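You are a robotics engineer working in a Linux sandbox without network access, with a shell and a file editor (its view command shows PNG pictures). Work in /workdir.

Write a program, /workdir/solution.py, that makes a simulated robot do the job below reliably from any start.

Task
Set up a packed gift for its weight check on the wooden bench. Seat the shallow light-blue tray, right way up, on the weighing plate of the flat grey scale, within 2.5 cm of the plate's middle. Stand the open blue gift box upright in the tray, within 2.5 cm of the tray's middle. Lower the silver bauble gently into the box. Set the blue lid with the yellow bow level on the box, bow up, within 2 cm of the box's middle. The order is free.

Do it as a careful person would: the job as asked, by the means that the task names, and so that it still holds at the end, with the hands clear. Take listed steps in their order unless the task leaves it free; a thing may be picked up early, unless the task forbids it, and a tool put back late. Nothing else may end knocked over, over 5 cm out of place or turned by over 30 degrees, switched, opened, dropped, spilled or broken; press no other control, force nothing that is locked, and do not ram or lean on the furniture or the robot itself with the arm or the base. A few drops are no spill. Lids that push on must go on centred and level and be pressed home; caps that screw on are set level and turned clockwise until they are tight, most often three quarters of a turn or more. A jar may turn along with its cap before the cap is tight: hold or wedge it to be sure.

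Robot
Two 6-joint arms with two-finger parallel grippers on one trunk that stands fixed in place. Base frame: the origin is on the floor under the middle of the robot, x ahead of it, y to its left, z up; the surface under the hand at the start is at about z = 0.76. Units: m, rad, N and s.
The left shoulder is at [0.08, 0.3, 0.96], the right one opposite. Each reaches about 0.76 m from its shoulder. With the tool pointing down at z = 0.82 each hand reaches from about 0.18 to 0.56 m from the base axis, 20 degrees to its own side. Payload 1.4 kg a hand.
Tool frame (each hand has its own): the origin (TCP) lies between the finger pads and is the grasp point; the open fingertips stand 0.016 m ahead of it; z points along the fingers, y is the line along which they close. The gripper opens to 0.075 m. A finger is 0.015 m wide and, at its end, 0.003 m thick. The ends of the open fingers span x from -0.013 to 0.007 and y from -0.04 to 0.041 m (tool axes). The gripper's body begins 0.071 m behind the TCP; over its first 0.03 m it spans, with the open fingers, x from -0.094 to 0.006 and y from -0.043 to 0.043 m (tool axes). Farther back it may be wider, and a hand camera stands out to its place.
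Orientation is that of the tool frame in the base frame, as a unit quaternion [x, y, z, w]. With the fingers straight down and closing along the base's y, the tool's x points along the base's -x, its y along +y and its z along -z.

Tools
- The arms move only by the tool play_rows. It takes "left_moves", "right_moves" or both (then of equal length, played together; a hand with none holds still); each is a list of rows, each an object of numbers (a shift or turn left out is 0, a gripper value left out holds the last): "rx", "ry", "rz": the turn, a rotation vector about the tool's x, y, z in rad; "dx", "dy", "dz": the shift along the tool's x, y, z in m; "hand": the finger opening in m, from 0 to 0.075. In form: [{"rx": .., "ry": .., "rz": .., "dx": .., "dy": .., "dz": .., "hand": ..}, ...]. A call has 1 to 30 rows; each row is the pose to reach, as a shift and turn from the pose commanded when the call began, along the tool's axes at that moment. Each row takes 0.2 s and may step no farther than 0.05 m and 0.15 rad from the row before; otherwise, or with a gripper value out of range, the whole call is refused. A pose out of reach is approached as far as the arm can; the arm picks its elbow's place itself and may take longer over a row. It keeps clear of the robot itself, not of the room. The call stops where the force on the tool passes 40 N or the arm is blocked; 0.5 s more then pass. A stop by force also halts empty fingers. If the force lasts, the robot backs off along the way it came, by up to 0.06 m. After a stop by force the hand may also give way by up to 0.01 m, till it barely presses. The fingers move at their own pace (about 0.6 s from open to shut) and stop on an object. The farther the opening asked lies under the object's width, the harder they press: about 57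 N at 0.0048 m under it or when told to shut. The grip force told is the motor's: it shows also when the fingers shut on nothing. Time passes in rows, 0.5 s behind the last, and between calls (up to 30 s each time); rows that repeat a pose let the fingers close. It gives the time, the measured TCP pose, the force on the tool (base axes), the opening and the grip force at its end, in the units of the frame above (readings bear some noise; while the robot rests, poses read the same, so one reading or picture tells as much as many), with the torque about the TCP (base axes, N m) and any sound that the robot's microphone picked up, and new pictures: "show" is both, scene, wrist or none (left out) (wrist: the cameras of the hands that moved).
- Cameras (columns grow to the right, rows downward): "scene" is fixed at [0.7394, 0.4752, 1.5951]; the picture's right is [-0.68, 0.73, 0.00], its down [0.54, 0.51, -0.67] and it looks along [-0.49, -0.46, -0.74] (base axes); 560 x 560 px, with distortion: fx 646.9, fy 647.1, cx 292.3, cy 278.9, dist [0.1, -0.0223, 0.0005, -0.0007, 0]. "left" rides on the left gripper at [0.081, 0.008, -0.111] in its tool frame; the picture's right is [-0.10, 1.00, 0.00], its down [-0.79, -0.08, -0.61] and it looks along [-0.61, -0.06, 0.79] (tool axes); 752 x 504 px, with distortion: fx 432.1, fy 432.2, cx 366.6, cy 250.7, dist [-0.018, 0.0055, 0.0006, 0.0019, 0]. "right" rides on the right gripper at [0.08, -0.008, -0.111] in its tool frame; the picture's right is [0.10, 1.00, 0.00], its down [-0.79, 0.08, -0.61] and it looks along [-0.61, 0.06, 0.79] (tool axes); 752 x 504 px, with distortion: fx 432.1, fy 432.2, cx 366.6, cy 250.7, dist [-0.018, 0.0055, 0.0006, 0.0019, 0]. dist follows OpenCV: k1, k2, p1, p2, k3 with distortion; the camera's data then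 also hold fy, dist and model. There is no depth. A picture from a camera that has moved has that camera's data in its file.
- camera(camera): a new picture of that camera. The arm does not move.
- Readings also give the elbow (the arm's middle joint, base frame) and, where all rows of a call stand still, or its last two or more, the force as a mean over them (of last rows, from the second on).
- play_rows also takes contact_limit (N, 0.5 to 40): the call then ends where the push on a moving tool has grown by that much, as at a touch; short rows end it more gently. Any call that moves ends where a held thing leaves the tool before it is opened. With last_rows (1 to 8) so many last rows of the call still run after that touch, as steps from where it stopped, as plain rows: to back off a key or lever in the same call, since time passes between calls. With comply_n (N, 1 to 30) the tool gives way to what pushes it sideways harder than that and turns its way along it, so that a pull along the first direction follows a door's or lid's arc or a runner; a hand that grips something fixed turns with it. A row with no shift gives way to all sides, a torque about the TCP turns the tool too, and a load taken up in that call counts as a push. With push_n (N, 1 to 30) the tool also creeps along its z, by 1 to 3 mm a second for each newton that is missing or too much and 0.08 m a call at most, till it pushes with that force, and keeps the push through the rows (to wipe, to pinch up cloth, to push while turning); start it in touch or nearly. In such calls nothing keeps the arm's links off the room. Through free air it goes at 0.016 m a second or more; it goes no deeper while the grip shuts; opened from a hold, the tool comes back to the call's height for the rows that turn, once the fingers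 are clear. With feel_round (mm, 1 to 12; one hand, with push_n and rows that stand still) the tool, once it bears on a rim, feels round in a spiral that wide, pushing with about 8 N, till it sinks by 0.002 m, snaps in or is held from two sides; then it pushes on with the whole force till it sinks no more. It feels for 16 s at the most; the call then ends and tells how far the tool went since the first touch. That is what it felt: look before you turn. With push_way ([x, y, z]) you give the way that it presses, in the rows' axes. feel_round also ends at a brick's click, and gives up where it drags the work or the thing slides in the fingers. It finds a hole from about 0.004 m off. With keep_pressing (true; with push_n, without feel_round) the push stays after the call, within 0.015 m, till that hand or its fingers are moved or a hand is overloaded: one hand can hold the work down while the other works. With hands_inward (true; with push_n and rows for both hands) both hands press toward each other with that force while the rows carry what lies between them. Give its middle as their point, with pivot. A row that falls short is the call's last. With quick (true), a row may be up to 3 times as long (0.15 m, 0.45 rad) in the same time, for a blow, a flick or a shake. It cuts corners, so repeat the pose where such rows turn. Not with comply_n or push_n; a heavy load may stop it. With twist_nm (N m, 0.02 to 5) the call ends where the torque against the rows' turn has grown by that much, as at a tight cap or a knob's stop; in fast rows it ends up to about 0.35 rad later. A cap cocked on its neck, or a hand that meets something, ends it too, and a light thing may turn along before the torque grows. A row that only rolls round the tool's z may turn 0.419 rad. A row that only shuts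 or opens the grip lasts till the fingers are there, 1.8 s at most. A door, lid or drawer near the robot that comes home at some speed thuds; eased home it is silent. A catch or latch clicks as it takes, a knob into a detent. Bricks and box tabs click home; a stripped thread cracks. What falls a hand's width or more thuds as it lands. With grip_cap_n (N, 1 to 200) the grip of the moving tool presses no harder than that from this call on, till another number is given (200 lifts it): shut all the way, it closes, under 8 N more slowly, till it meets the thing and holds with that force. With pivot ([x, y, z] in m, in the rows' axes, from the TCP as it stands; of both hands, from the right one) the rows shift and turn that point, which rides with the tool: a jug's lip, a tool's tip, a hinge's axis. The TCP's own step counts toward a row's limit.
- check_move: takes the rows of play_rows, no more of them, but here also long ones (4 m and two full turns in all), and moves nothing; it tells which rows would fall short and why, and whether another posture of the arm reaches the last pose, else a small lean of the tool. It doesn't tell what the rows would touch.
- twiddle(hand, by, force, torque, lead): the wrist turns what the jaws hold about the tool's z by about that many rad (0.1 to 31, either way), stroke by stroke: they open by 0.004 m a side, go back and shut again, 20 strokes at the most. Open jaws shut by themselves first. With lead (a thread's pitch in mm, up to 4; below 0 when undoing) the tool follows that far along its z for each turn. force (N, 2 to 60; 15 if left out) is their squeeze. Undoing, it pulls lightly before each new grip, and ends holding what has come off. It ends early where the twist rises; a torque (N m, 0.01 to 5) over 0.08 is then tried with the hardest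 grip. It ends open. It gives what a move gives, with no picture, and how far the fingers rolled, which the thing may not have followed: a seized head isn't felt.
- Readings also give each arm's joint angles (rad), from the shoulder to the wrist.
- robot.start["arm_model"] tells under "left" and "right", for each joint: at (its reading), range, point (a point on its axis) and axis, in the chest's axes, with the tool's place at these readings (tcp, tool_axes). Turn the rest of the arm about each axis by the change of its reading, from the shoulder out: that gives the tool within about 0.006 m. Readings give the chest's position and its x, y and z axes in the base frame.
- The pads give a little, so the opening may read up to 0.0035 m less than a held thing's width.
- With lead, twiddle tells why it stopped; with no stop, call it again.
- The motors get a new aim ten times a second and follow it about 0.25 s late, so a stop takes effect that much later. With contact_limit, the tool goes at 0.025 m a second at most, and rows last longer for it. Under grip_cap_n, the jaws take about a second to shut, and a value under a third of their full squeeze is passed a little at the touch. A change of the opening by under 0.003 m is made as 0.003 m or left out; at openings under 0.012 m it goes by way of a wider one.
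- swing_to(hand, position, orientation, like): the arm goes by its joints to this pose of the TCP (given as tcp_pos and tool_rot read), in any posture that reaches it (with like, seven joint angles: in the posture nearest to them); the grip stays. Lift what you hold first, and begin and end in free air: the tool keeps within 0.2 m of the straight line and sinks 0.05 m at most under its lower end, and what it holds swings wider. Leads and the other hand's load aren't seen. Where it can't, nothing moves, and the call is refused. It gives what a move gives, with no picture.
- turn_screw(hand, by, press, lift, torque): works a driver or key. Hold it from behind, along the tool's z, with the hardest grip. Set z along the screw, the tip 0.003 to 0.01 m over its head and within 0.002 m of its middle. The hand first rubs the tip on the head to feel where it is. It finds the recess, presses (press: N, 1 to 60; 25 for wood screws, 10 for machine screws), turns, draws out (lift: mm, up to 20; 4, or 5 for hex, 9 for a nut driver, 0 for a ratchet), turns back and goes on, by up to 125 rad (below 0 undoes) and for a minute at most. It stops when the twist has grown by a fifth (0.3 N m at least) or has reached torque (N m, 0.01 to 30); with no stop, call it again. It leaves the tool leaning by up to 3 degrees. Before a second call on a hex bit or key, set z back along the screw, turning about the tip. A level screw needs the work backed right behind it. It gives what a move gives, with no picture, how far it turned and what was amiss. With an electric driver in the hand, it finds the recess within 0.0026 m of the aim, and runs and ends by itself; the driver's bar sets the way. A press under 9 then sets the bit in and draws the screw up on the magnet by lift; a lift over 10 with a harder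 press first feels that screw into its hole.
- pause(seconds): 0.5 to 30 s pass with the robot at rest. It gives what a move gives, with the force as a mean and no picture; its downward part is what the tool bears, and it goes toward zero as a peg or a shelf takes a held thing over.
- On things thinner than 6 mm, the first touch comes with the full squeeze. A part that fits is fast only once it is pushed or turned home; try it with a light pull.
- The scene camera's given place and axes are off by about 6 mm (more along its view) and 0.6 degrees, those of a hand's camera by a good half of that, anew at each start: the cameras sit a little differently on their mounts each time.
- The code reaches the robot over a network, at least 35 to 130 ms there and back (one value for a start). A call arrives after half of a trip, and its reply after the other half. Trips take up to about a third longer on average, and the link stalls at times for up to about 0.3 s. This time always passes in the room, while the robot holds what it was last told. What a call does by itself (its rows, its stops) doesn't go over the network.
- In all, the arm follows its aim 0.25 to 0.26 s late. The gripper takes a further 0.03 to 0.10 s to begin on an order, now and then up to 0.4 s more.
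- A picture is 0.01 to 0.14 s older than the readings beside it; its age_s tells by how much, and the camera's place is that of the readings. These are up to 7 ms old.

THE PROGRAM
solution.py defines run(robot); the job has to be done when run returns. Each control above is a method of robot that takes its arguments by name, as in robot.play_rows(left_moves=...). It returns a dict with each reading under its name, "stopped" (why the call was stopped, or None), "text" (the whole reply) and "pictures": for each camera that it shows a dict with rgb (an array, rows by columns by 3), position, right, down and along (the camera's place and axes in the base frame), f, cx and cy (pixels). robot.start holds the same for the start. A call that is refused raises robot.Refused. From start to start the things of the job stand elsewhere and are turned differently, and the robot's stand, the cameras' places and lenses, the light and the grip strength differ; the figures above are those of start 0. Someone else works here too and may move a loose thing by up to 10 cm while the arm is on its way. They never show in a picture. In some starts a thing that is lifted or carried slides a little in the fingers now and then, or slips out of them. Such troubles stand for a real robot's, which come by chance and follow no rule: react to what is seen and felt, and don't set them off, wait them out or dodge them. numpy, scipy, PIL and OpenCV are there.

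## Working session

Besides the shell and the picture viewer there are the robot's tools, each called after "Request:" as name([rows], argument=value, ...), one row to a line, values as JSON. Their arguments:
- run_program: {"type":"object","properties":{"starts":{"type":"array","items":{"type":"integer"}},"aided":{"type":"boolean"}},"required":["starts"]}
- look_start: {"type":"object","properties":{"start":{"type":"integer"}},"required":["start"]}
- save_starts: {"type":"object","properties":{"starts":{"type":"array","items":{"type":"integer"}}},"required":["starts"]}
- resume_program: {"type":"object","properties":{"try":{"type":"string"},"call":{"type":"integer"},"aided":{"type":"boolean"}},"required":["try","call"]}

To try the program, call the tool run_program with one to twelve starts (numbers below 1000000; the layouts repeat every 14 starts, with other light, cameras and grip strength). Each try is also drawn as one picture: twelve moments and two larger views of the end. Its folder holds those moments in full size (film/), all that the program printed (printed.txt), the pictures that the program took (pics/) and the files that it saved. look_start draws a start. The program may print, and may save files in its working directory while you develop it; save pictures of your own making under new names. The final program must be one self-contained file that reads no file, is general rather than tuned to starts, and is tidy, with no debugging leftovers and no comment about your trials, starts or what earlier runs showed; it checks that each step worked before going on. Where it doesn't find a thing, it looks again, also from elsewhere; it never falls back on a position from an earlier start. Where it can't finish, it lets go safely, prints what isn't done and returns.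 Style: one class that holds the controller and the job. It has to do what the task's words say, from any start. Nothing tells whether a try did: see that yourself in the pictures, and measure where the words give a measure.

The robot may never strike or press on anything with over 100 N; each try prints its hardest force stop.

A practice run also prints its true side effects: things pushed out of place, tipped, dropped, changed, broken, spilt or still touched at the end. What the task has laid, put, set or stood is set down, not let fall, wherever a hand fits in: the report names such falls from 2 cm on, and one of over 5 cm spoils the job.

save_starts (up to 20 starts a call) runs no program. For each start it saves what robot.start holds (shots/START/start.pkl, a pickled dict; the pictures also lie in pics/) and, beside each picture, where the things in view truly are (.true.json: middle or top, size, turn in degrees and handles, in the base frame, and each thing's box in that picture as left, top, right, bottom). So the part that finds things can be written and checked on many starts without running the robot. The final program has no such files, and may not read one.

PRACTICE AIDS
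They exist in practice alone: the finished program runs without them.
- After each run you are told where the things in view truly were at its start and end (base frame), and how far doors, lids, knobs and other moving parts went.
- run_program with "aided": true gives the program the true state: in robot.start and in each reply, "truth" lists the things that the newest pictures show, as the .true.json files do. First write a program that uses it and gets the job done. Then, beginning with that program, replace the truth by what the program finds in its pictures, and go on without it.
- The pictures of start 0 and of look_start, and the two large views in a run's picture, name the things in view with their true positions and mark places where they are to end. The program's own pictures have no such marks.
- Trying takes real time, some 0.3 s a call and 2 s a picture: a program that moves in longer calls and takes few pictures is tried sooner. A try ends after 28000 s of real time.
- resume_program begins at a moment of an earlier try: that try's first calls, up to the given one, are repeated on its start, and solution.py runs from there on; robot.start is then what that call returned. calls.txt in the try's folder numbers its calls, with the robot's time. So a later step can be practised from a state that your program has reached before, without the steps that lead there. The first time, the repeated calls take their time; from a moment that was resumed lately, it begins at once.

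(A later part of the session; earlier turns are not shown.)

```bash
cd /workdir; cat src/c_vision.py
```

```text
# ---------------------------------------------------------------- pictures

WOOD_COLOUR = np.array([1.17, 1.0, 0.77], np.float32)
ALIKE = dict(tray=("box", "lid"), box=("tray", "lid"), lid=("box",))


def ramp(values, start, end):
    return np.clip((values - start) / (end - start), 0, 1)


def softened(picture):
    return cv2.GaussianBlur(picture["rgb"].astype(np.float32), (0, 0), 1.0) + 2


def wood_in(picture, known=None):
    """The colour of the bench's wood in a picture. Where little of it shows, its `known` colour in that camera prevails."""
    sample = softened(picture)[::4, ::4].reshape(-1, 3)
    sample = sample[sample[:, 1] > 0.45 * np.percentile(sample[:, 1], 90)]
    warmth, lime = np.log(sample[:, 0] / sample[:, 2]), np.log(sample[:, 1] ** 2 / sample[:, 0] / sample[:, 2]) / 2
    if known is None:
        return np.median(sample[np.abs(warmth - np.percentile(warmth[lime < 0.2], 90) + 0.03) < 0.09], axis=0)
    return np.median(np.vstack([sample[np.abs(warmth - np.log(known[0] / known[2])) < 0.09], np.tile(known, (150, 1))]), axis=0)


def make_view(picture, known_wood):
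    """A picture with its colours balanced on the bench's wood, and maps of what each pixel may be."""
    rgb, gain = picture["rgb"].astype(np.float32), WOOD_COLOUR / wood_in(picture, known_wood)
    red, light, blue = np.log(softened(picture) * gain).transpose(2, 0, 1)
    cool, lime = blue - red, light - (red + blue) / 2
    depth = cool - 0.5 * light
    deep = ramp(depth, 0.42, 0.58) * ramp(cool, 0.2, 0.3)
    yellow = ramp(lime, 0.17, 0.25) * ramp(cool, -0.5, -0.65)
    wood = ramp(cool, -0.22, -0.32) * (1 - yellow) * ramp(light, -1.0, -0.8)
    neutral = ramp(cool, -0.3, -0.2) * ramp(cool, 0.2, 0.12)
    lit, bluish = ramp(light, -0.7, -0.5), ramp(cool, 0.08, 0.18)
    colours = dict(blue=deep, yellow=yellow, wood=wood, bluish=bluish, pale=bluish * ramp(depth, 0.72, 0.55) * lit, grey=neutral * lit,
                   liner=neutral * ramp(light, -1.2, -0.9), shiny=neutral * ramp(light, -0.9, -0.6), dim=ramp(light, -0.05, -0.15),
                   button=neutral * ramp(light, -0.25, -0.5), green=neutral * lit * ramp(lime, 0.02, 0.06))
    return SimpleNamespace(
        mixes=[rgb * gain @ mix for mix in MIXES], colours=colours, cool=cool, covered=np.zeros_like(light), rgb=picture["rgb"],
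        size=np.array(rgb.shape[1::-1]), focal=np.array([picture["f"], picture["fy"]]),
        centre=np.array([picture["cx"], picture["cy"]]), dist=np.array(picture["dist"]))


def camera_pose(picture):
    axes = np.array([picture["right"], picture["down"], picture["along"]]).T
    return pose(picture["position"], Rotation.from_matrix(axes).as_matrix())


def project(view, points):
    """Pixels of points given in the camera's frame, and which of them are in the picture."""
    depth = points[..., 2]
    x, y = (points[..., i] / np.maximum(depth, 1e-3) for i in (0, 1))
    r2 = np.minimum(x * x + y * y, 3.0)
    k1, k2, p1, p2, k3 = view.dist
    radial = 1 + r2 * (k1 + r2 * (k2 + r2 * k3))
    u = (x * radial + 2 * p1 * x * y + p2 * (r2 + 2 * x * x)) * view.focal[0] + view.centre[0]
    v = (y * radial + p1 * (r2 + 2 * y * y) + 2 * p2 * x * y) * view.focal[1] + view.centre[1]
    seen = (depth > 0.02) & (r2 < 2.0) & (u > 5) & (v > 5) & (u < view.size[0] - 6) & (v < view.size[1] - 6)
    return np.stack([u, v], -1), seen


def cover(view, solids):
    """Marks the pixels that these convex solids (corners in the camera's frame) hide."""
    for corners in solids:
        if corners[:, 2].min() > 0.01:
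            cv2.fillConvexPoly(view.covered, cv2.convexHull(project(view, corners)[0].round().astype(np.int32)), 1.0)


def read_map(image, pixels):
    flat = np.clip(pixels, -10, 4000).reshape(-1, pixels.shape[-2], 2).astype(np.float32)
    return cv2.remap(image, flat, None, cv2.INTER_LINEAR, borderMode=cv2.BORDER_REPLICATE).reshape(pixels.shape[:-1])


def before_wood(view, points):
    """Which of these points (camera frame) have the bare bench behind them, so that nothing can be there."""
    pixels, seen = project(view, points)
    return seen & (read_map(cv2.erode(view.colours["wood"], np.ones((7, 7))), pixels[None])[0] > 0.95)


def entry_along(T, low, high, points):
    """Where the rays from the camera to these points enter a block at T, as a share of the way; inf if they miss it."""
    eye = inverse(T)[:3, 3]
    rays = points @ T[:3, :3]
    rays[np.abs(rays) < 1e-9] = 1e-9
    a, b = (low - eye) / rays, (high - eye) / rays
    enter, leave = np.minimum(a, b).max(-1), np.maximum(a, b).min(-1)
    return np.where((enter < leave) & (leave > 0), enter, np.inf)


def hidden(name, others, points, outline=False):
    """Which points of a thing the others hide; with `outline`, also those in front of a thing that is alike in colour."""
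    result = np.zeros(points.shape[:-1], bool)
    for other, T in others.items():
        low, high = bounds_of(other)
        blocks = BLOCKS[other] if (name, other) == ("bauble", "box") else [(low, high - UP * 0.002 * (other == "tray"))]
        alike = other in ALIKE.get(name, ())
        for low, high in blocks:
            result |= entry_along(T, low, high, points) < np.where(alike & np.asarray(outline), 1e9, 1.0)
    return result


def colour_match(view, name, rotations, positions, others):
    """For many poses (camera frame), how well the picture's colours fit: near 1 for a whole match, below 0 for bare bench.

    The first result is for the whole thing, the second for those parts of it that are in sight."""
    shape = SHAPES[name]
    colours, places, normals, weights = shape.spots
    if shape.radius:
        facing = -positions / np.linalg.norm(positions, axis=1, keepdims=True)
        across = np.cross(rotations[:, :, 2], facing)
        across /= np.linalg.norm(across, axis=1, keepdims=True) + 1e-9
        rotations = np.stack([across, np.cross(facing, across), facing], 2)
    points = (rotations @ places.T).transpose(0, 2, 1) + positions[:, None]
    facing = np.sum((rotations @ normals.T).transpose(0, 2, 1) * points, 2) / np.linalg.norm(points, axis=2)
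    weights = weights * np.where(colours == "beside", facing < 0, ramp(facing, -0.05, -0.3))
    pixels, seen = project(view, points)
    seen &= (read_map(view.covered, pixels) < 0.5) & ~hidden(name, others, points)
    telling = seen & ~hidden(name, others, points, True)
    wood, own = read_map(view.colours["wood"], pixels), read_map(view.colours[shape.colour], pixels)
    merit = 0.5 * wood - own
    for colour in set(colours) - {"beside"}:
        spots = colours == colour
        found, blue, pale = (read_map(view.colours[key], pixels[:, spots]) for key in (colour, "blue", "pale"))
        if colour == "pale" and "box" in others:
            shaded = np.linalg.norm(points[:, spots] - others["box"][:3, 3], axis=-1) < 0.14
            found = np.where(shaded, read_map(view.colours["bluish"], pixels[:, spots]), found)
        merit[:, spots] = found - (1 - found) * np.maximum(wood[:, spots], 0.6 * np.maximum(blue, pale))
    shown = weights * seen * ~np.isin(colours, ("beside", "yellow"))
    return (np.sum(merit * weights * telling, 1) / np.sum(weights * np.where(colours == "beside", 0.5, 1.0), 1),
            (np.sum(merit * shown, 1) + 0.4) / (np.sum(shown, 1) + 1))


def climb_colours(view, name, guess, spread, others, rounds=5, count=250):
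    """The pose near the guess (camera frame, covariance `spread`) whose colours fit best, and how well they do."""
    rng = np.random.default_rng(0)
    root = np.linalg.cholesky(spread)
    middle, width = np.zeros(6), np.eye(6) * 1.3
    for _ in range(rounds):
        draws = np.vstack([middle, middle + rng.standard_normal((count, 6)) @ width.T])
        changes = draws @ root.T
        match = colour_match(view, name, turn(changes[:, 3:]) @ guess[:3, :3], guess[:3, 3] + changes[:, :3], others)[0]
        order = np.argsort(0.003 * np.sum(draws ** 2, 1) - match)
        best = draws[order[:count // 12]]
        middle, width = best.mean(0), np.linalg.cholesky(np.cov(best.T) + 0.1 * width @ width.T)
    return nudged(guess, changes[order[0]]), match[order[0]]


def ahead_part(corners, depths):
    """The corners of that part of a convex solid whose depth is over 0."""
    ahead = depths > 0
    cuts = [a + (b - a) * near / (near - far) for a, near in zip(corners[ahead], depths[ahead])
            for b, far in zip(corners[~ahead], depths[~ahead])]
    return np.vstack([corners[ahead], *cuts])


def edge_points(view, shape, T, spacing=5.0):
    """Points along the edges of a shape at T (camera frame): place, edge direction, falling side, mix, edge number.

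    The edges of the outline have even numbers, the marks odd ones."""
    eye = inverse(T)[:3, 3]
    if shape.radius:
        radius, distance = shape.radius, np.linalg.norm(eye)
        if distance < 1.5 * radius:
            return None
        toward = eye / distance
        across = np.cross(toward, [0.3, 0.5, 0.8])
        across /= np.linalg.norm(across)
        count = int(np.clip(2 * radius / distance * view.focal[0], 36, 120))
        angles = np.arange(count)[:, None] * 2 * np.pi / count
        out = np.cos(angles) * across + np.sin(angles) * np.cross(toward, across)
        places = toward * radius ** 2 / distance + out * radius * np.sqrt(1 - (radius / distance) ** 2)
        return places, np.cross(toward, out), out, np.full(count, shape.mix), np.arange(count) * 6 // count * 2
    edges = [(*m.ends, m.falling, m.mix, 2 * i + 1) for i, m in enumerate(shape.marks)
             if m.normal @ (eye - m.ends[0]) > 0.12 * np.linalg.norm(eye - m.ends[0])]
    if len(shape.hull):
        hull = ahead_part(shape.hull, apply(T, shape.hull)[:, 2] - 0.015)
        if len(hull) < 4:
            return None
        corners = apply(T, hull)
        ring = hull[ConvexHull(corners[:, :2] / corners[:, 2:], qhull_options="QJ").vertices]
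        edges += [(a, b, a - shape.hull.mean(0), shape.mix, 2 * i) for i, (a, b) in enumerate(zip(ring, np.roll(ring, -1, 0)))
                  if min(a[2], b[2]) < shape.outlined or eye[2] - shape.height > 0.6 * np.linalg.norm(eye)]
    parts = []
    for start, end, falling, mix, number in edges:
        ends = apply(T, [start, end])
        length = np.linalg.norm(np.diff(ends[:, :2] / np.maximum(ends[:, 2:], 0.015), axis=0)) * view.focal[0]
        count = int(min((length - 3) / spacing, 60))
        if count > 0:
            share = (2.5 + (np.arange(count)[:, None] + 0.5) / count * (length - 5)) / length
            along = (end - start) / np.linalg.norm(end - start)
            parts.append((start + share * (end - start), np.tile(along, (count, 1)), np.tile(falling, (count, 1)),
                          np.full(count, mix), np.full(count, number)))
    return [np.concatenate(column) for column in zip(*parts)] if parts else None


def measure_edges(view, shape, T, unseen, reach):
    """Seeks the shape's edges within `reach` steps of where T puts them. A step is a pixel, or more close to the lens."""
    found = edge_points(view, shape, T)
    if found is None:
        return None
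    places, along, falling, mix, number = found
    pixels, seen = project(view, apply(T, places))
    tangent = project(view, apply(T, places + 1e-4 * along))[0] - pixels
    tangent /= np.linalg.norm(tangent, axis=1, keepdims=True) + 1e-12
    normal = tangent[:, ::-1] * [1, -1]
    normal *= np.sign(np.sum(normal * (project(view, apply(T, places + 1e-3 * falling))[0] - pixels), 1))[:, None]
    keep = seen & ~unseen(T, places, number % 2 == 0)
    if keep.sum() < 6:
        return None
    places, pixels, tangent, normal, mix, number = (a[keep] for a in (places, pixels, tangent, normal, mix, number))
    normal *= np.clip(0.14 / apply(T, places)[:, 2:], 1, 3)
    steps = np.arange(-int(reach) - 3, int(reach) + 3.01, 0.5)
    lines = pixels[:, None] + steps[:, None] * normal[:, None]

    def fall_of(m, rows):
        profile = sum(read_map(view.mixes[m], lines[rows] + s * tangent[rows, None]) for s in (-1.5, 0, 1.5)) / 3
        return -np.gradient(cv2.GaussianBlur(profile, (9, 1), 1.4), 0.5, axis=1)

    fall = np.zeros(lines.shape[:2])
    for m in np.unique(mix):
        rows = mix == m
        fall[rows] = np.hypot(fall_of(COOL_MIX, rows), fall_of(DARK_MIX, rows)) if m == ANY_MIX else fall_of(m, rows)
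    fall /= LEAST_FALL[mix, None]
    blocked = cv2.dilate(read_map(view.covered, lines), np.ones((1, 9))) > 0.5
    peak = (fall > 1) & (fall >= np.roll(fall, 1, 1)) & (fall > np.roll(fall, -1, 1)) & (np.abs(steps) <= reach) & ~blocked
    # At an edge of a blue thing the hue has to change too, not the shade alone.
    cool = read_map(view.cool, lines)
    peak &= (np.roll(cool, 5, 1) - np.roll(cool, -5, 1) > 0.12) | (mix[:, None] > COOL_MIX)
    merit = peak * np.sqrt(np.maximum(fall, 0)) * np.exp(-0.5 * (steps / reach) ** 2)
    best = np.clip(merit.argmax(1), 1, len(steps) - 2)
    before, at, after = (fall[np.arange(len(best)), best + i] for i in (-1, 0, 1))
    hit = merit.max(1) > 0
    offset = np.where(hit, steps[best] + 0.25 * (before - after) / np.minimum(before - 2 * at + after, -1e-6), 0)
    free = hit | ~blocked[:, len(steps) // 2]
    return SimpleNamespace(places=places[free], normal=normal[free], number=number[free], hit=hit[free],
                           target=(pixels + offset[:, None] * normal)[free], total=len(keep))


def edge_errors(view, edges, T):
    """How many steps the found edges lie from the shape's at T, and how a nudge of T moves the shape's."""
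    points = apply(T, edges.places)
    per_pixel = edges.normal / np.sum(edges.normal ** 2, 1, keepdims=True)
    error = np.sum((edges.target - project(view, points)[0]) * per_pixel, 1)
    pull = per_pixel * view.focal / points[:, 2:]
    pull = np.c_[pull, -np.sum(pull * points[:, :2], 1) / points[:, 2]]
    return error, np.c_[pull, np.cross(points - T[:3, 3], pull)]


def weighed(edges, weight, error, slope):
    """Errors and slopes scaled to unit noise, allowing for a blur that swells or shrinks the whole outline."""
    root = np.sqrt(weight)
    rows, swell = root[:, None] * np.c_[error, slope], 0.5 * root * (edges.number % 2 == 0)
    size = swell @ swell + 1e-9
    rows -= np.outer(swell, swell @ rows) * (1 - (1 + size) ** -0.5) / size
    return rows[:, 0], rows[:, 1:]


def fit_edges(view, shape, start, guess, spread, unseen, reaches):
    """Refines a pose (camera frame) on the picture's edges, held toward the guess, whose covariance is `spread`."""
    T, stiffness = start, np.linalg.inv(spread)
    for reach in reaches:
        edges = measure_edges(view, shape, T, unseen, reach)
        if edges is None or edges.hit.sum() < 6:
            return None
        # Points on one edge err together, so a long edge counts as a few points only.
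        trust = edges.hit / (0.5 ** 2 + 0.25 ** 2 * np.bincount(edges.number, edges.hit)[edges.number])
        for tolerance in np.maximum(reach * np.array([1.0, 0.5, 0.3, 0.2]), 1.0):
            error, slope = edge_errors(view, edges, T)
            weight = trust / (1 + (error / tolerance) ** 2) ** 2
            error, slope = weighed(edges, weight, error, slope)
            T = nudged(T, np.linalg.solve(slope.T @ slope + stiffness, slope.T @ error + stiffness @ difference(guess, T)))
    error, slope = edge_errors(view, edges, T)
    good = edges.hit & (np.abs(error) < 1.5)
    error, slope = weighed(edges, weight, error, slope)
    return SimpleNamespace(pose=T, slope=slope, error=error, edges=edges, good=good)


def fit_thing(view, name, start, guess, spread, others, reach=10):
    """An edge fit of a thing, with the count of edge points for it and against it."""
    def unseen(T, places, outline):
        points = apply(T, places)
        ribbon = outline & (np.abs(places[:, 0]) < 0.011) & (shape.colour == "blue")
        return hidden(name, others, points, outline) | ribbon | (entry_along(T, *BOW, points) < 1) & (name == "lid")

    shape = SHAPES[name]
    fit = fit_edges(view, shape, start, guess, spread, unseen, np.geomspace(reach, 3, 2 + int(np.log2(reach / 2))))
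    if fit is None:
        return None
    edges = fit.edges
    pixels = project(view, apply(fit.pose, edges.places))[0]
    missed = ~fit.good & (edges.number % 2 == 0)
    # Near their foot the glossy blue walls mirror the bench, and an edge may not show.
    faint = missed & (edges.places[:, 2] < 1e-4) & (shape.colour == "blue")
    wrong = (read_map(view.colours["wood"], pixels - 3.5 * edges.normal) > 0.5) & ~faint
    if shape.colour in ("blue", "pale"):
        wrong |= read_map(view.colours[shape.colour.replace("pale", "bluish")], pixels + 3.5 * edges.normal) > 0.5
    fit.count, fit.against = int(fit.good.sum()), int(np.sum(missed & wrong)) // (3 if shape.radius else 1)
    fit.share = fit.count / (len(fit.good) - 0.6 * faint.sum())
    fit.match, fit.hue = np.ravel(colour_match(view, name, fit.pose[None, :3, :3], fit.pose[None, :3, 3], others))
    fit.convincing = (fit.count >= 20 and fit.share > 0.5 and fit.against < 3 + 0.12 * fit.count
                      and fit.hue > (-0.3 if shape.radius or fit.count * fit.share ** 4 > 80 else 0.25))
    fit.strong = fit.convincing and fit.count * fit.share ** 2 + 30 * fit.match > (35 if shape.radius else 45)
    if shape.radius:
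        # Unlike a white patch on the bench, a mirror ball has dim parts inside its outline. In the box, the outline will do.
        dim = read_map(view.colours["dim"], pixels - 3.5 * edges.normal).mean() > 0.15
        boxed = "box" in others and np.abs(apply(inverse(others["box"]), fit.pose[:3, 3]) - SEATS[name]).max() < 0.04
        fit.strong = fit.convincing and fit.share > 0.68 and (fit.strong and dim or boxed and fit.count > 30)
    return fit


def convincing(fit):
    return fit is not None and fit.convincing


def merit_of(fit):
    """How much a fit speaks for a thing being there, or against it."""
    if fit is None:
        return 0.0
    if not convincing(fit):
        return min(0.0, 100 * fit.match) - 1e-3 * fit.against
    return fit.count * fit.share - 2 * fit.against + 50 * fit.match


def seek_thing(view, name, camera, places, spread, others):
    """The upright poses, at the best of many places (base frame), that the picture bears out for a thing."""
    shape = SHAPES[name]
    back = inverse(camera)
    pixels, seen = project(view, apply(back, places + UP * shape.height * (not shape.radius)))
    likely = view.colours["liner" if name == "box" else shape.colour] + (name == "lid") * view.colours["yellow"]
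    places = places[seen & (read_map(cv2.blur(likely, (15, 15)), pixels[None])[0] > 0.25)] if seen.any() else places[:0]
    if not len(places):
        return []
    yaws = np.arange(0, max(shape.symmetry, 0.1), np.pi / 12)
    match = np.array([colour_match(view, name, np.tile(back[:3, :3] @ turn(UP * yaw), (len(places), 1, 1)),
                                   apply(back, places), others)[0] for yaw in yaws])
    found = []
    for _ in range(3):
        i, j = np.unravel_index(match.argmax(), match.shape)
        if match[i, j] < 0.2:
            break
        guess = back @ flat_pose(*places[j], yaws[i])
        start, _ = climb_colours(view, name, guess, spread(places[j]), others)
        fit = fit_thing(view, name, start, guess, spread(places[j]), others)
        if convincing(fit) and fit.strong and fit.match > 0.35:
            found.append(flat_pose(*(camera @ fit.pose)[:2, 3], places[j, 2], yaw_of(camera @ fit.pose)))
        near = np.linalg.norm(places - places[j], axis=1) < 0.6 * shape.half.min()
        match[np.ix_(np.abs(wrapped(yaws - yaws[i], max(shape.symmetry, 0.1))) < 0.7, near)] = -1
    return found
```

```bash
cd /workdir; cat src/d_core.py
```

```text
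# ---------------------------------------------------------------- the controller and the job

# Standard deviations (m, rad) of what the readings and the cameras' data may be off by.
ARM_ERRORS = np.r_[[0.03] * 6, np.repeat([0.008, 0.04, 0.004, 0.02], 3)]
ARM_PLAY = np.repeat([0.0012, 0.006], 3)
SCENE_ERRORS, MOUNT_ERRORS = np.repeat([0.007, 0.011], 3), np.array([0.003, 0.003, 0.004, 0.006, 0.006, 0.006])
FIT_ERRORS = np.repeat([0.0003, 0.002], 3)
STANDING = np.array([0.02, 0.02, 0.0004, 0.002, 0.002, 0.2])

SHAKEN, LOOSE, ASTRAY = np.repeat([0.001, 0.012], 3), np.repeat([0.004, 0.05], 3), np.repeat([0.014, 0.16], 3)
PUSHED = dict(tray=(0.005, 0.005, 0.0005, 0.004, 0.004, 0.035), box=(0.003, 0.002, 0.001, 0.008, 0.008, 0.015))

SEARCH_ORDER = ("scale", "box", "tray", "lid", "bauble")
LOOKOUTS = ((0.62, 0.16), (0.55, -0.2), (0.4, 0.3), (0.36, -0.02), (0.62, -0.02), (0.35, -0.3))
OVER_BENCH = cuboid(np.arange(0.45, 0.8, 0.015), np.arange(-0.5, 0.5, 0.015), [BENCH_Z + 0.05])
PARK_REACH, PARK_HEIGHT, BACK, ROUNDS = 0.27, BENCH_Z + 0.22, 0.04, 14

# From this cost of its best plan on, a thing is first moved to a handier place.
AWKWARD = dict(tray=3.2, box=3.2, lid=3.2, bauble=np.inf)

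# How far the hand may miss its goal, along and about the base's axes.
ROUGH, FINE = np.array([0.002, 0.002, 0.003, 0.05, 0.05, 0.02]), np.array([0.0014, 0.0014, 0.0018, 0.03, 0.03, 0.014])
ON_CAP = np.array([0.002, 0.002, 0.0008, 0.07, 0.07, 0.07])


def fellow(hand):
    return HANDS[hand == "left"]


def easing(steps):
    """The shares of a move at its rows, slow toward the end, for a move that is so many full steps long."""
    count = 4 + int(2 * steps)
    share = np.linspace(0, 1, count + 1)[[0, *range(count + 1)], None]
    return share ** 2 * (6 - 8 * share + 3 * share ** 2)


def learn_drag(arm, ways, lag, travel):
    """A Kalman update of each joint's sag and friction from how far it stayed behind its aim."""
    arm.drag_spread[:, 0, 0] += JOINT_FRICTION ** 2 * (0.005 + 0.5 * min(travel, 0.5))
    slope = np.c_[np.ones(6), ways] * (np.abs(ways) > 0.99)[:, None]
    shared = np.einsum("jab,jb->ja", arm.drag_spread, slope)
    gain = shared / (np.sum(slope * shared, 1) + JOINT_JERK ** 2)[:, None]
    arm.drag += gain * (lag - np.sum(slope * arm.drag, 1))[:, None]
    arm.drag = np.clip(arm.drag, np.outer(JOINT_FRICTION, [-2.5, 0.3]), np.outer(JOINT_FRICTION, [2.5, 2]))
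    arm.drag_spread -= gain[:, :, None] * shared[:, None, :]


def small_step(error, slope):
    """A step of the joints that mends an error with as little of their sticking and jumping as can be; None if it is not small."""
    slopes = slope * np.array(list(product((0, 1), repeat=6)))[:, None]
    steps = np.linalg.pinv(slopes) @ error
    left = np.linalg.norm(error - steps @ slope.T, axis=1)
    cost = np.where((left < 0.75) & (np.abs(steps).max(1) < 0.06), left ** 2 + np.sum((slopes * JOINT_JUMP) ** 2, (1, 2)), np.inf)
    return steps[cost.argmin()] if np.isfinite(cost.min()) else None


def crowding(clearance):
    """A cost that grows as a hand comes near to things, and is infinite where it would touch them."""
    return np.where(clearance > 0.004, 2 * ramp(clearance, 0.025, 0.004) ** 2, np.inf)


class Trouble(Exception):
    """A step did not work out and has to be taken again."""


class GiftJob:
    """Keeps one joint estimate of the arms' errors, the cameras and the things, and does the job with it."""

    def __init__(self, robot):
        self.robot, self.readings, self.views = robot, dict(robot.start), {}
        start = robot.start
        self.chest = pose(start["chest position"], np.transpose(start["chest axes"]))
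        sizes = dict(left=24, right=24, scene=6, left_camera=6, right_camera=6, **dict.fromkeys(SHAPES, 6))
        self.slots = {name: slice(end - size, end) for (name, size), end in zip(sizes.items(), np.cumsum(list(sizes.values())))}
        self.spread = np.zeros((sum(sizes.values()),) * 2)
        self.frames, self.arms, self.vouched, self.handled, self.placed = {}, {}, set(), set(), set()
        self.hold, self.put_aside_at, self.attempts, self.free = None, None, [], np.zeros(len(OVER_BENCH), bool)
        self.wood = {camera: wood_in(picture) for camera, picture in start["pictures"].items()}
        self.assume("scene", camera_pose(start["pictures"]["scene"]), SCENE_ERRORS)
        for hand in HANDS:
            arm = self.arms[hand] = make_arm(start["arm_model"][hand], self.chest)
            self.note_readings(hand)
            arm.aim, arm.mount = arm.read, inverse(arm.read) @ camera_pose(start["pictures"][hand])
            arm.errors, arm.mounted = np.zeros(24), False
            arm.drag, arm.drag_spread = np.c_[np.zeros(6), JOINT_FRICTION], np.eye(2) * (JOINT_FRICTION[:, None, None] * [1, 0.3]) ** 2
            self.spread[self.slots[hand], self.slots[hand]] = np.diag(np.r_[ARM_ERRORS, ARM_PLAY] ** 2)
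            self.assume(hand + "_camera", arm.mount, MOUNT_ERRORS, hand)

    # ------------------------------------------------------------ the estimate

    def assume(self, name, T, deviations, parent=None):
        """Begins the estimate of a frame anew, at T in its parent's frame."""
        slot = self.slots[name]
        self.frames[name] = SimpleNamespace(pose=T, parent=parent)
        self.spread[slot], self.spread[:, slot] = 0, 0
        self.loosen(name, deviations)

    def loosen(self, name, deviations):
        """Allows for a thing having moved; a ball's turning is not followed."""
        slot = self.slots[name]
        self.spread[slot, slot] += np.diag(np.square(deviations) * np.repeat([1, 1e-6 if name == "bauble" else 1], 3))

    def allow_for_push(self):
        """Allows for the tray and the box having slid in their places."""
        for name, deviations in PUSHED.items():
            if self.frames[name].parent == BASES[name]:
                self.loosen(name, deviations)

    def attach(self, name, parent):
        """From now on a thing rides with this hand or thing, or with none."""
        T, slope = self.relation(parent, name)
        change = np.eye(len(self.spread))
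        change[self.slots[name]] = slope
        self.spread = change @ self.spread @ change.T
        self.frames[name] = SimpleNamespace(pose=T, parent=parent)

    def frame(self, name):
        """Where a hand, camera or thing truly is, and how that depends on the estimate's unknowns."""
        slope = np.zeros((6, len(self.spread)))
        if name is None:
            return np.eye(4), slope
        if name in HANDS:
            arm = self.arms[name]
            offsets, bend, shift, play = arm.errors.reshape(4, 6)
            T, jacobian, _ = arm_chain(arm, arm.joints + offsets)
            slope[:, self.slots[name]] = np.hstack([jacobian, in_axes_of(T), np.eye(6), np.eye(6)])
            return nudged(T @ nudged(np.eye(4), bend), shift + play), slope
        own = self.frames[name]
        parent, slope = self.frame(own.parent)
        T = parent @ own.pose
        slope = lever(T[:3, 3] - parent[:3, 3]) @ slope
        slope[:, self.slots[name]] += in_axes_of(parent)
        return T, slope

    def where(self, name):
        return self.frame(name)[0]

    def relation(self, base, name):
        """The pose of one frame in another, and how that depends on the estimate's unknowns."""
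        (B, base_slope), (T, slope) = self.frame(base), self.frame(name)
        return inverse(B) @ T, in_axes_of(B).T @ (slope - lever(T[:3, 3] - B[:3, 3]) @ base_slope)

    def doubt(self, base, name):
        """The standard deviation of one frame's place in another, along the worst direction."""
        slope = self.relation(base, name)[1][:3]
        return np.sqrt(np.linalg.eigvalsh(slope @ self.spread @ slope.T)[-1])

    def things(self, *but):
        return {name: self.where(name) for name in SHAPES if name in self.frames and name not in but}

    def held_by(self, hand):
        return next((name for name in self.things() if self.frames[name].parent == hand), None)

    def innovation(self, camera, name, fit):
        """What a fit adds to the estimate: its error, that error's slope in the unknowns, its noise and its weight."""
        basis, sharpness = np.linalg.qr(fit.slope)
        guess, slope = self.relation(camera, name)
        slope, noise = sharpness @ slope, np.eye(6) + sharpness @ np.diag(FIT_ERRORS ** 2) @ sharpness.T
        error = basis.T @ fit.error - sharpness @ difference(guess, fit.pose)
        return error, slope, noise, np.linalg.inv(slope @ self.spread @ slope.T + noise)

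    def absorb(self, camera, name, fit):
        """An iterated Kalman update with an edge fit."""
        total = np.zeros(len(self.spread))
        for _ in range(3):
            error, slope, noise, weight = self.innovation(camera, name, fit)
            gain = self.spread @ slope.T @ weight
            step = gain @ (error + slope @ total) - total
            total += step
            for other, frame in self.frames.items():
                frame.pose = nudged(frame.pose, step[self.slots[other]])
            for hand, arm in self.arms.items():
                arm.errors += step[self.slots[hand]]
        keep = np.eye(len(total)) - gain @ slope
        self.spread = keep @ self.spread @ keep.T + gain @ noise @ gain.T

    def rest(self, name, base, height):
        """Takes in that a thing lies flat at this height on another."""
        T = self.relation(base, name)[0]
        self.absorb(base, name, SimpleNamespace(pose=flat_pose(*T[:2, 3], height, yaw_of(T)), error=np.zeros(6),
                                                slope=np.diag([0, 0, 1, 1, 1, 0] / STANDING)))

    def age_play(self, hand, way):
        """The play in an arm's joints is forgotten as the hand travels."""
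        kept, play = np.exp(-way / 0.08), slice(self.slots[hand].stop - 6, self.slots[hand].stop)
        self.arms[hand].errors[-6:] *= kept
        self.spread[play] *= kept
        self.spread[:, play] *= kept
        self.spread[play, play] += np.diag(ARM_PLAY ** 2) * (1 - kept ** 2)

    # ------------------------------------------------------------ looking

    def look(self, *cameras):
        for camera in cameras:
            self.take(camera, self.robot.camera(camera=camera)["pictures"][camera])

    def take(self, camera, picture):
        """Makes a picture the camera's current view and refines the estimate with all that it shows."""
        view = self.views[camera] = make_view(picture, self.wood[camera])
        view.camera, view.seen = camera + "_camera" * (camera in HANDS), {}
        if camera in HANDS:
            self.note_creep(camera, camera_pose(picture) @ inverse(self.arms[camera].mount))
        if camera in HANDS and not self.arms[camera].mounted and self.gap(camera) > 0.072:
            guess, slope = self.relation(view.camera, camera)
            fit = fit_edges(view, finger_shape(OPEN), guess, guess, slope @ self.spread @ slope.T,
                            lambda T, places, outline: np.zeros_like(outline), (30, 20, 12, 6, 3))
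            if fit is not None and fit.good.sum() > 0.8 * fit.edges.total:
                self.absorb(view.camera, camera, fit)
                self.arms[camera].mounted = True
        for hand in HANDS:
            T, _ = self.relation(view.camera, hand)
            solids = gripper_solids(self.gap(hand))
            if hand != camera:
                solids += WRIST_SOLIDS + [apply(inverse(self.where(hand)), link) for link in arm_links(self.arms[hand])]
            cover(view, [apply(T, solid) for solid in solids])
        self.track([view], self.things())
        self.free |= before_wood(view, apply(inverse(self.where(view.camera)), OVER_BENCH))

    def others_in(self, view, name):
        back = inverse(self.where(view.camera))
        return {other: back @ T for other, T in self.things(name).items()}

    def best_fit(self, view, name):
        """The best edge fit of a thing about where it is taken to be."""
        guess, slope = self.relation(view.camera, name)
        if not project(view, apply(guess, SHAPES[name].spots[1]))[1].any():
            return None
        spread, others = 2 * slope @ self.spread @ slope.T + np.diag(2 * FIT_ERRORS) ** 2, self.others_in(view, name)
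        fit = fit_thing(view, name, guess, guess, spread, others, 6)
        if convincing(fit) and fit.share > 0.85:
            return fit
        nearest = max(np.linalg.norm(guess[:3, 3]) - SHAPES[name].half.min(), 0.06)
        reach = np.clip(3 * np.sqrt(np.diag(spread) @ np.repeat([1, 0.005], 3) / 3) / nearest * view.focal[0], 8, 50)
        start, _ = climb_colours(view, name, guess, spread, others)
        return max(fit, fit_thing(view, name, guess, guess, spread, others, reach),
                   fit_thing(view, name, start, guess, spread, others, max(8, reach / 2)), key=merit_of)

    def track(self, views, names):
        """Takes in the fits of these things, the best first. A weak fit counts only where it was to be expected."""
        pairs = [(view, name) for view in views for name in names if name not in view.seen]
        merits = [merit_of(self.best_fit(view, name)) for view, name in pairs] if len(pairs) > 1 else [0] * len(pairs)
        for view, name in (pairs[i] for i in np.argsort(merits)[::-1]):
            fit = self.best_fit(view, name)
            if not convincing(fit):
                continue
            error, _, _, weight = self.innovation(view.camera, name, fit)
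            fit.surprise = error @ weight @ error
            if fit.strong and fit.surprise > 30:
                self.loosen(name, LOOSE)
            if fit.strong or fit.surprise < 20 and self.doubt(view.camera, name) < 0.007:
                self.absorb(view.camera, name, fit)
                view.seen[name] = fit
                if fit.strong and view.camera != "scene":
                    self.vouched.add(name)

    def seen(self, name):
        return any(name in view.seen for view in self.views.values())

    def is_sunk(self, name):
        """Whether the estimate has a thing reach down into the bench."""
        return depth_among({}, apply(self.where(name), thing_points(name))) > 0.012

    def remember(self):
        return deepcopy((self.frames, self.arms, self.spread, self.vouched))

    def forget_since(self, memory, name):
        """Goes back to a remembered estimate, as if the current views had not shown this thing."""
        self.frames, self.arms, self.spread, self.vouched = deepcopy(memory)
        for view in self.views.values():
            view.seen.pop(name, None)

    def seek_near(self, name):
        """Seeks a thing in the current views about where it was, at any lean; says whether it was found."""
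        memory = self.remember()
        for deviations in (LOOSE, ASTRAY):
            self.loosen(name, deviations)
            self.track(self.views.values(), [name])
            if self.seen(name) and not self.is_sunk(name):
                return True
            self.forget_since(memory, name)
        return False

    def sightings(self, name):
        """The upright poses, anywhere within reach, at which the current views seem to show a thing."""
        radius = SHAPES[name].radius
        step = 0.01 if radius else 0.02
        places = np.array([(x, y, BENCH_Z) for x in np.arange(0.14, 0.88, step) for y in np.arange(-0.6, 0.6, step)])
        places = places[np.min([np.linalg.norm(places - arm.points[0], axis=1) for arm in self.arms.values()], axis=0) < 0.78]
        places[:, 2] = floor_at(name, self.things(name), places) + radius
        found = []
        for view in self.views.values():
            camera, slope = self.frame(view.camera)

            def spread_at(place):
                moved, back = lever(place - camera[:3, 3]) @ slope, in_axes_of(camera).T
                return back @ (np.diag(0.6 * STANDING) ** 2 + moved @ self.spread @ moved.T) @ back.T

            found += seek_thing(view, name, camera, places, spread_at, self.others_in(view, name))
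        return found

    def seek(self, name):
        """Seeks a thing in the current views, upright anywhere or at any lean near where it was; says whether it was found."""
        guesses = [(T, STANDING) for T in self.sightings(name)] + [(T, ASTRAY) for other, T in self.things().items() if other == name]
        memory = self.remember()

        def suppose(T, deviations):
            self.forget_since(memory, name)
            self.assume(name, T, deviations)
            self.vouched.discard(name)
            self.track(self.views.values(), [name])
            merit = sum(merit_of(view.seen.get(name) or self.best_fit(view, name)) for view in self.views.values())
            return merit if self.seen(name) and not self.is_sunk(name) else 0

        merits = [suppose(*guess) for guess in guesses]
        if max(merits, default=0) > (45 if SHAPES[name].radius else 60):
            suppose(*guesses[np.argmax(merits)])
        else:
            self.forget_since(memory, name)
        return self.seen(name)

    # ------------------------------------------------------------ moving

    def note_readings(self, hand):
        """Takes in the joint angles, sharpened by the reading of the tool's pose."""
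        arm, joints = self.arms[hand], np.array(self.readings[hand + "_joint angles"])[DRIVEN]
        arm.read = pose(self.readings[hand + "_tcp_pos"], Rotation.from_quat(self.readings[hand + "_tool_rot"]).as_matrix())
        T, jacobian, _ = arm_chain(arm, joints)
        weight = np.repeat([8.0, 1.0], 3)
        arm.joints = joints + np.linalg.lstsq(np.vstack([jacobian * weight[:, None], np.eye(6)]),
                                              np.r_[difference(arm.read, T) * weight, np.zeros(6)], rcond=None)[0]

    def note_creep(self, hand, read):
        """Takes in a later reading of the pose of a tool at rest."""
        arm = self.arms[hand]
        arm.joints = arm.joints + np.linalg.lstsq(arm_chain(arm, arm.joints)[1], difference(read, arm.read), rcond=0.01)[0]
        arm.read = read

    def gap(self, hand):
        return self.readings[hand + "_finger_gap"]

    def play(self, hand, aims, gap=None, **options):
        """Plays one call of rows and takes in its readings."""
        arm, before = self.arms[hand], self.arms[hand].read
        steps = difference(inverse(arm.aim) @ aims, np.eye(4))
        rows = [dict(zip(("dx", "dy", "dz", "rx", "ry", "rz"), step.tolist())) for step in steps]
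        if gap is not None:
            rows = [dict(row, hand=float(each)) for row, each in zip(rows, np.resize(gap, len(rows)))]
        self.readings = self.robot.play_rows(**{hand + "_moves": rows}, **options)
        for each in HANDS:
            self.note_readings(each)
        self.age_play(hand, apart(before, arm.read))
        self.views.clear()
        arm.aim = aims[-1]
        if self.readings["stopped"] or "out of reach" in self.readings["text"] or apart(arm.aim, arm.read) > 0.04:
            arm.aim = arm.read
            arm.drag_spread[:, 0, 0] += JOINT_FRICTION ** 2
            raise Trouble(f"the {hand} arm did not finish its move ({self.readings['stopped'] or 'it fell short'})")

    def joints_for(self, hand, goals, start=None):
        """The joint readings at which the fingers truly are at these poses, and how far each falls short."""
        arm = self.arms[hand]
        offsets, bend, shift, play = arm.errors.reshape(4, 6)
        joints, short = arm_solve(arm, nudged(goals, -shift - play) @ inverse(nudged(np.eye(4), bend)),
                                  arm.joints + offsets if start is None else start)
        return joints - offsets, short

    def glide(self, hand, goal, pace=0.03, free=True):
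        self.sweep(hand, between(self.where(hand), goal), pace, free=free)

    def sweep(self, hand, way, pace=0.03, gap=None, free=True):
        """Moves the fingers along a row of poses; `free` says that they meet nothing on the way."""
        joints, moves = self.joints_for(hand, way)[0], difference(way[1:], way[:-1])
        steps = np.max([np.linalg.norm(moves[:, :3], axis=1) / pace, np.linalg.norm(moves[:, 3:], axis=1) / 0.1,
                        np.abs(np.diff(joints, axis=0)).max(1) / min(5 * pace, 0.12)], axis=0)
        steps = np.r_[0, np.cumsum(steps)]
        self.follow(hand, np.hstack([np.interp(easing(steps[-1]) * steps[-1], steps, joint) for joint in joints.T]), gap, free)

    def follow(self, hand, path, gap=None, free=True):
        """Takes the joints along a path. Each is led by its sag and by the friction against its motion."""
        arm, first = self.arms[hand], self.arms[hand].joints
        scale = burden(arm, arm_chain(arm, path)[0])
        sag, friction = arm.drag.T
        ways = [np.clip(((arm_solve(arm, arm.aim, first)[0] - first) / scale[0] - sag) / friction, -1, 1)]
        for step in np.diff(path, axis=0):
            ways.append(np.clip(ways[-1] + step / 0.0004, -1, 1))
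        ways = np.array([(ways[0] + ways[3]) / 2] + ways[3:] + 2 * ways[-1:]) * (np.ptp(path, axis=0) > 1e-6)
        led = path + scale * (sag + ways * friction)
        for aims in np.array_split(arm_chain(arm, led)[0], -(-len(led) // 30)):
            self.play(hand, aims, gap)
        if free:
            learn_drag(arm, ways[-1], (led[-1] - arm.joints) / scale[-1], np.abs(arm.joints - first).max())

    def miss(self, hand, goal, tolerance, point=np.zeros(3)):
        """By how many tolerances a point that rides with the hand misses its goal, and how the joints change that."""
        arm, T = self.arms[hand], self.where(hand)
        slope = lever(T[:3, :3] @ point) @ arm_chain(arm, arm.joints)[1]
        return difference(goal @ pose(point), T @ pose(point)) / tolerance, slope / tolerance[:, None]

    def is_at(self, *target):
        return np.linalg.norm(self.miss(*target)[0]) < 1.6

    def settle(self, hand, goal, tolerance, point=np.zeros(3)):
        """Brings a point that rides with the hand to its goal."""
        for _ in range(7):
            error, slope = self.miss(hand, goal, tolerance, point)
            if np.linalg.norm(error) < 1:
                break
            step = small_step(error, slope)
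            if step is None:
                self.glide(hand, goal, 0.012)
            else:
                self.follow(hand, self.arms[hand].joints + step * easing(np.abs(step).max() / 0.02))

    def creep(self, hand, goal, tolerance):
        """Settles with fluttering fingers. These shake the joints loose, so that the hand stays put when they close."""
        arm, gaps = self.arms[hand], self.gap(hand) + np.array([0.01, 0])
        if apart(goal, self.where(hand)) > 0.012:
            self.glide(hand, shifted(goal, UP * 0.005), 0.012)
        aim, there = arm.aim, False
        for _ in range(10):
            self.play(hand, np.tile(aim, (4, 1, 1)), gaps)
            error, slope = self.miss(hand, goal, tolerance)
            stayed, there = there, np.linalg.norm(error) < 1 + 0.3 * there
            if there and stayed:
                break
            if not there:
                step = small_step(error, slope)
                step = np.linalg.solve(slope, error) if step is None else step
                aim = arm_chain(arm, arm_solve(arm, aim, arm.joints)[0] + step)[0]

    def set_fingers(self, hand, gap, rows=2, **options):
        self.play(hand, np.tile(self.arms[hand].aim, (rows, 1, 1)), gap, **options)
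```

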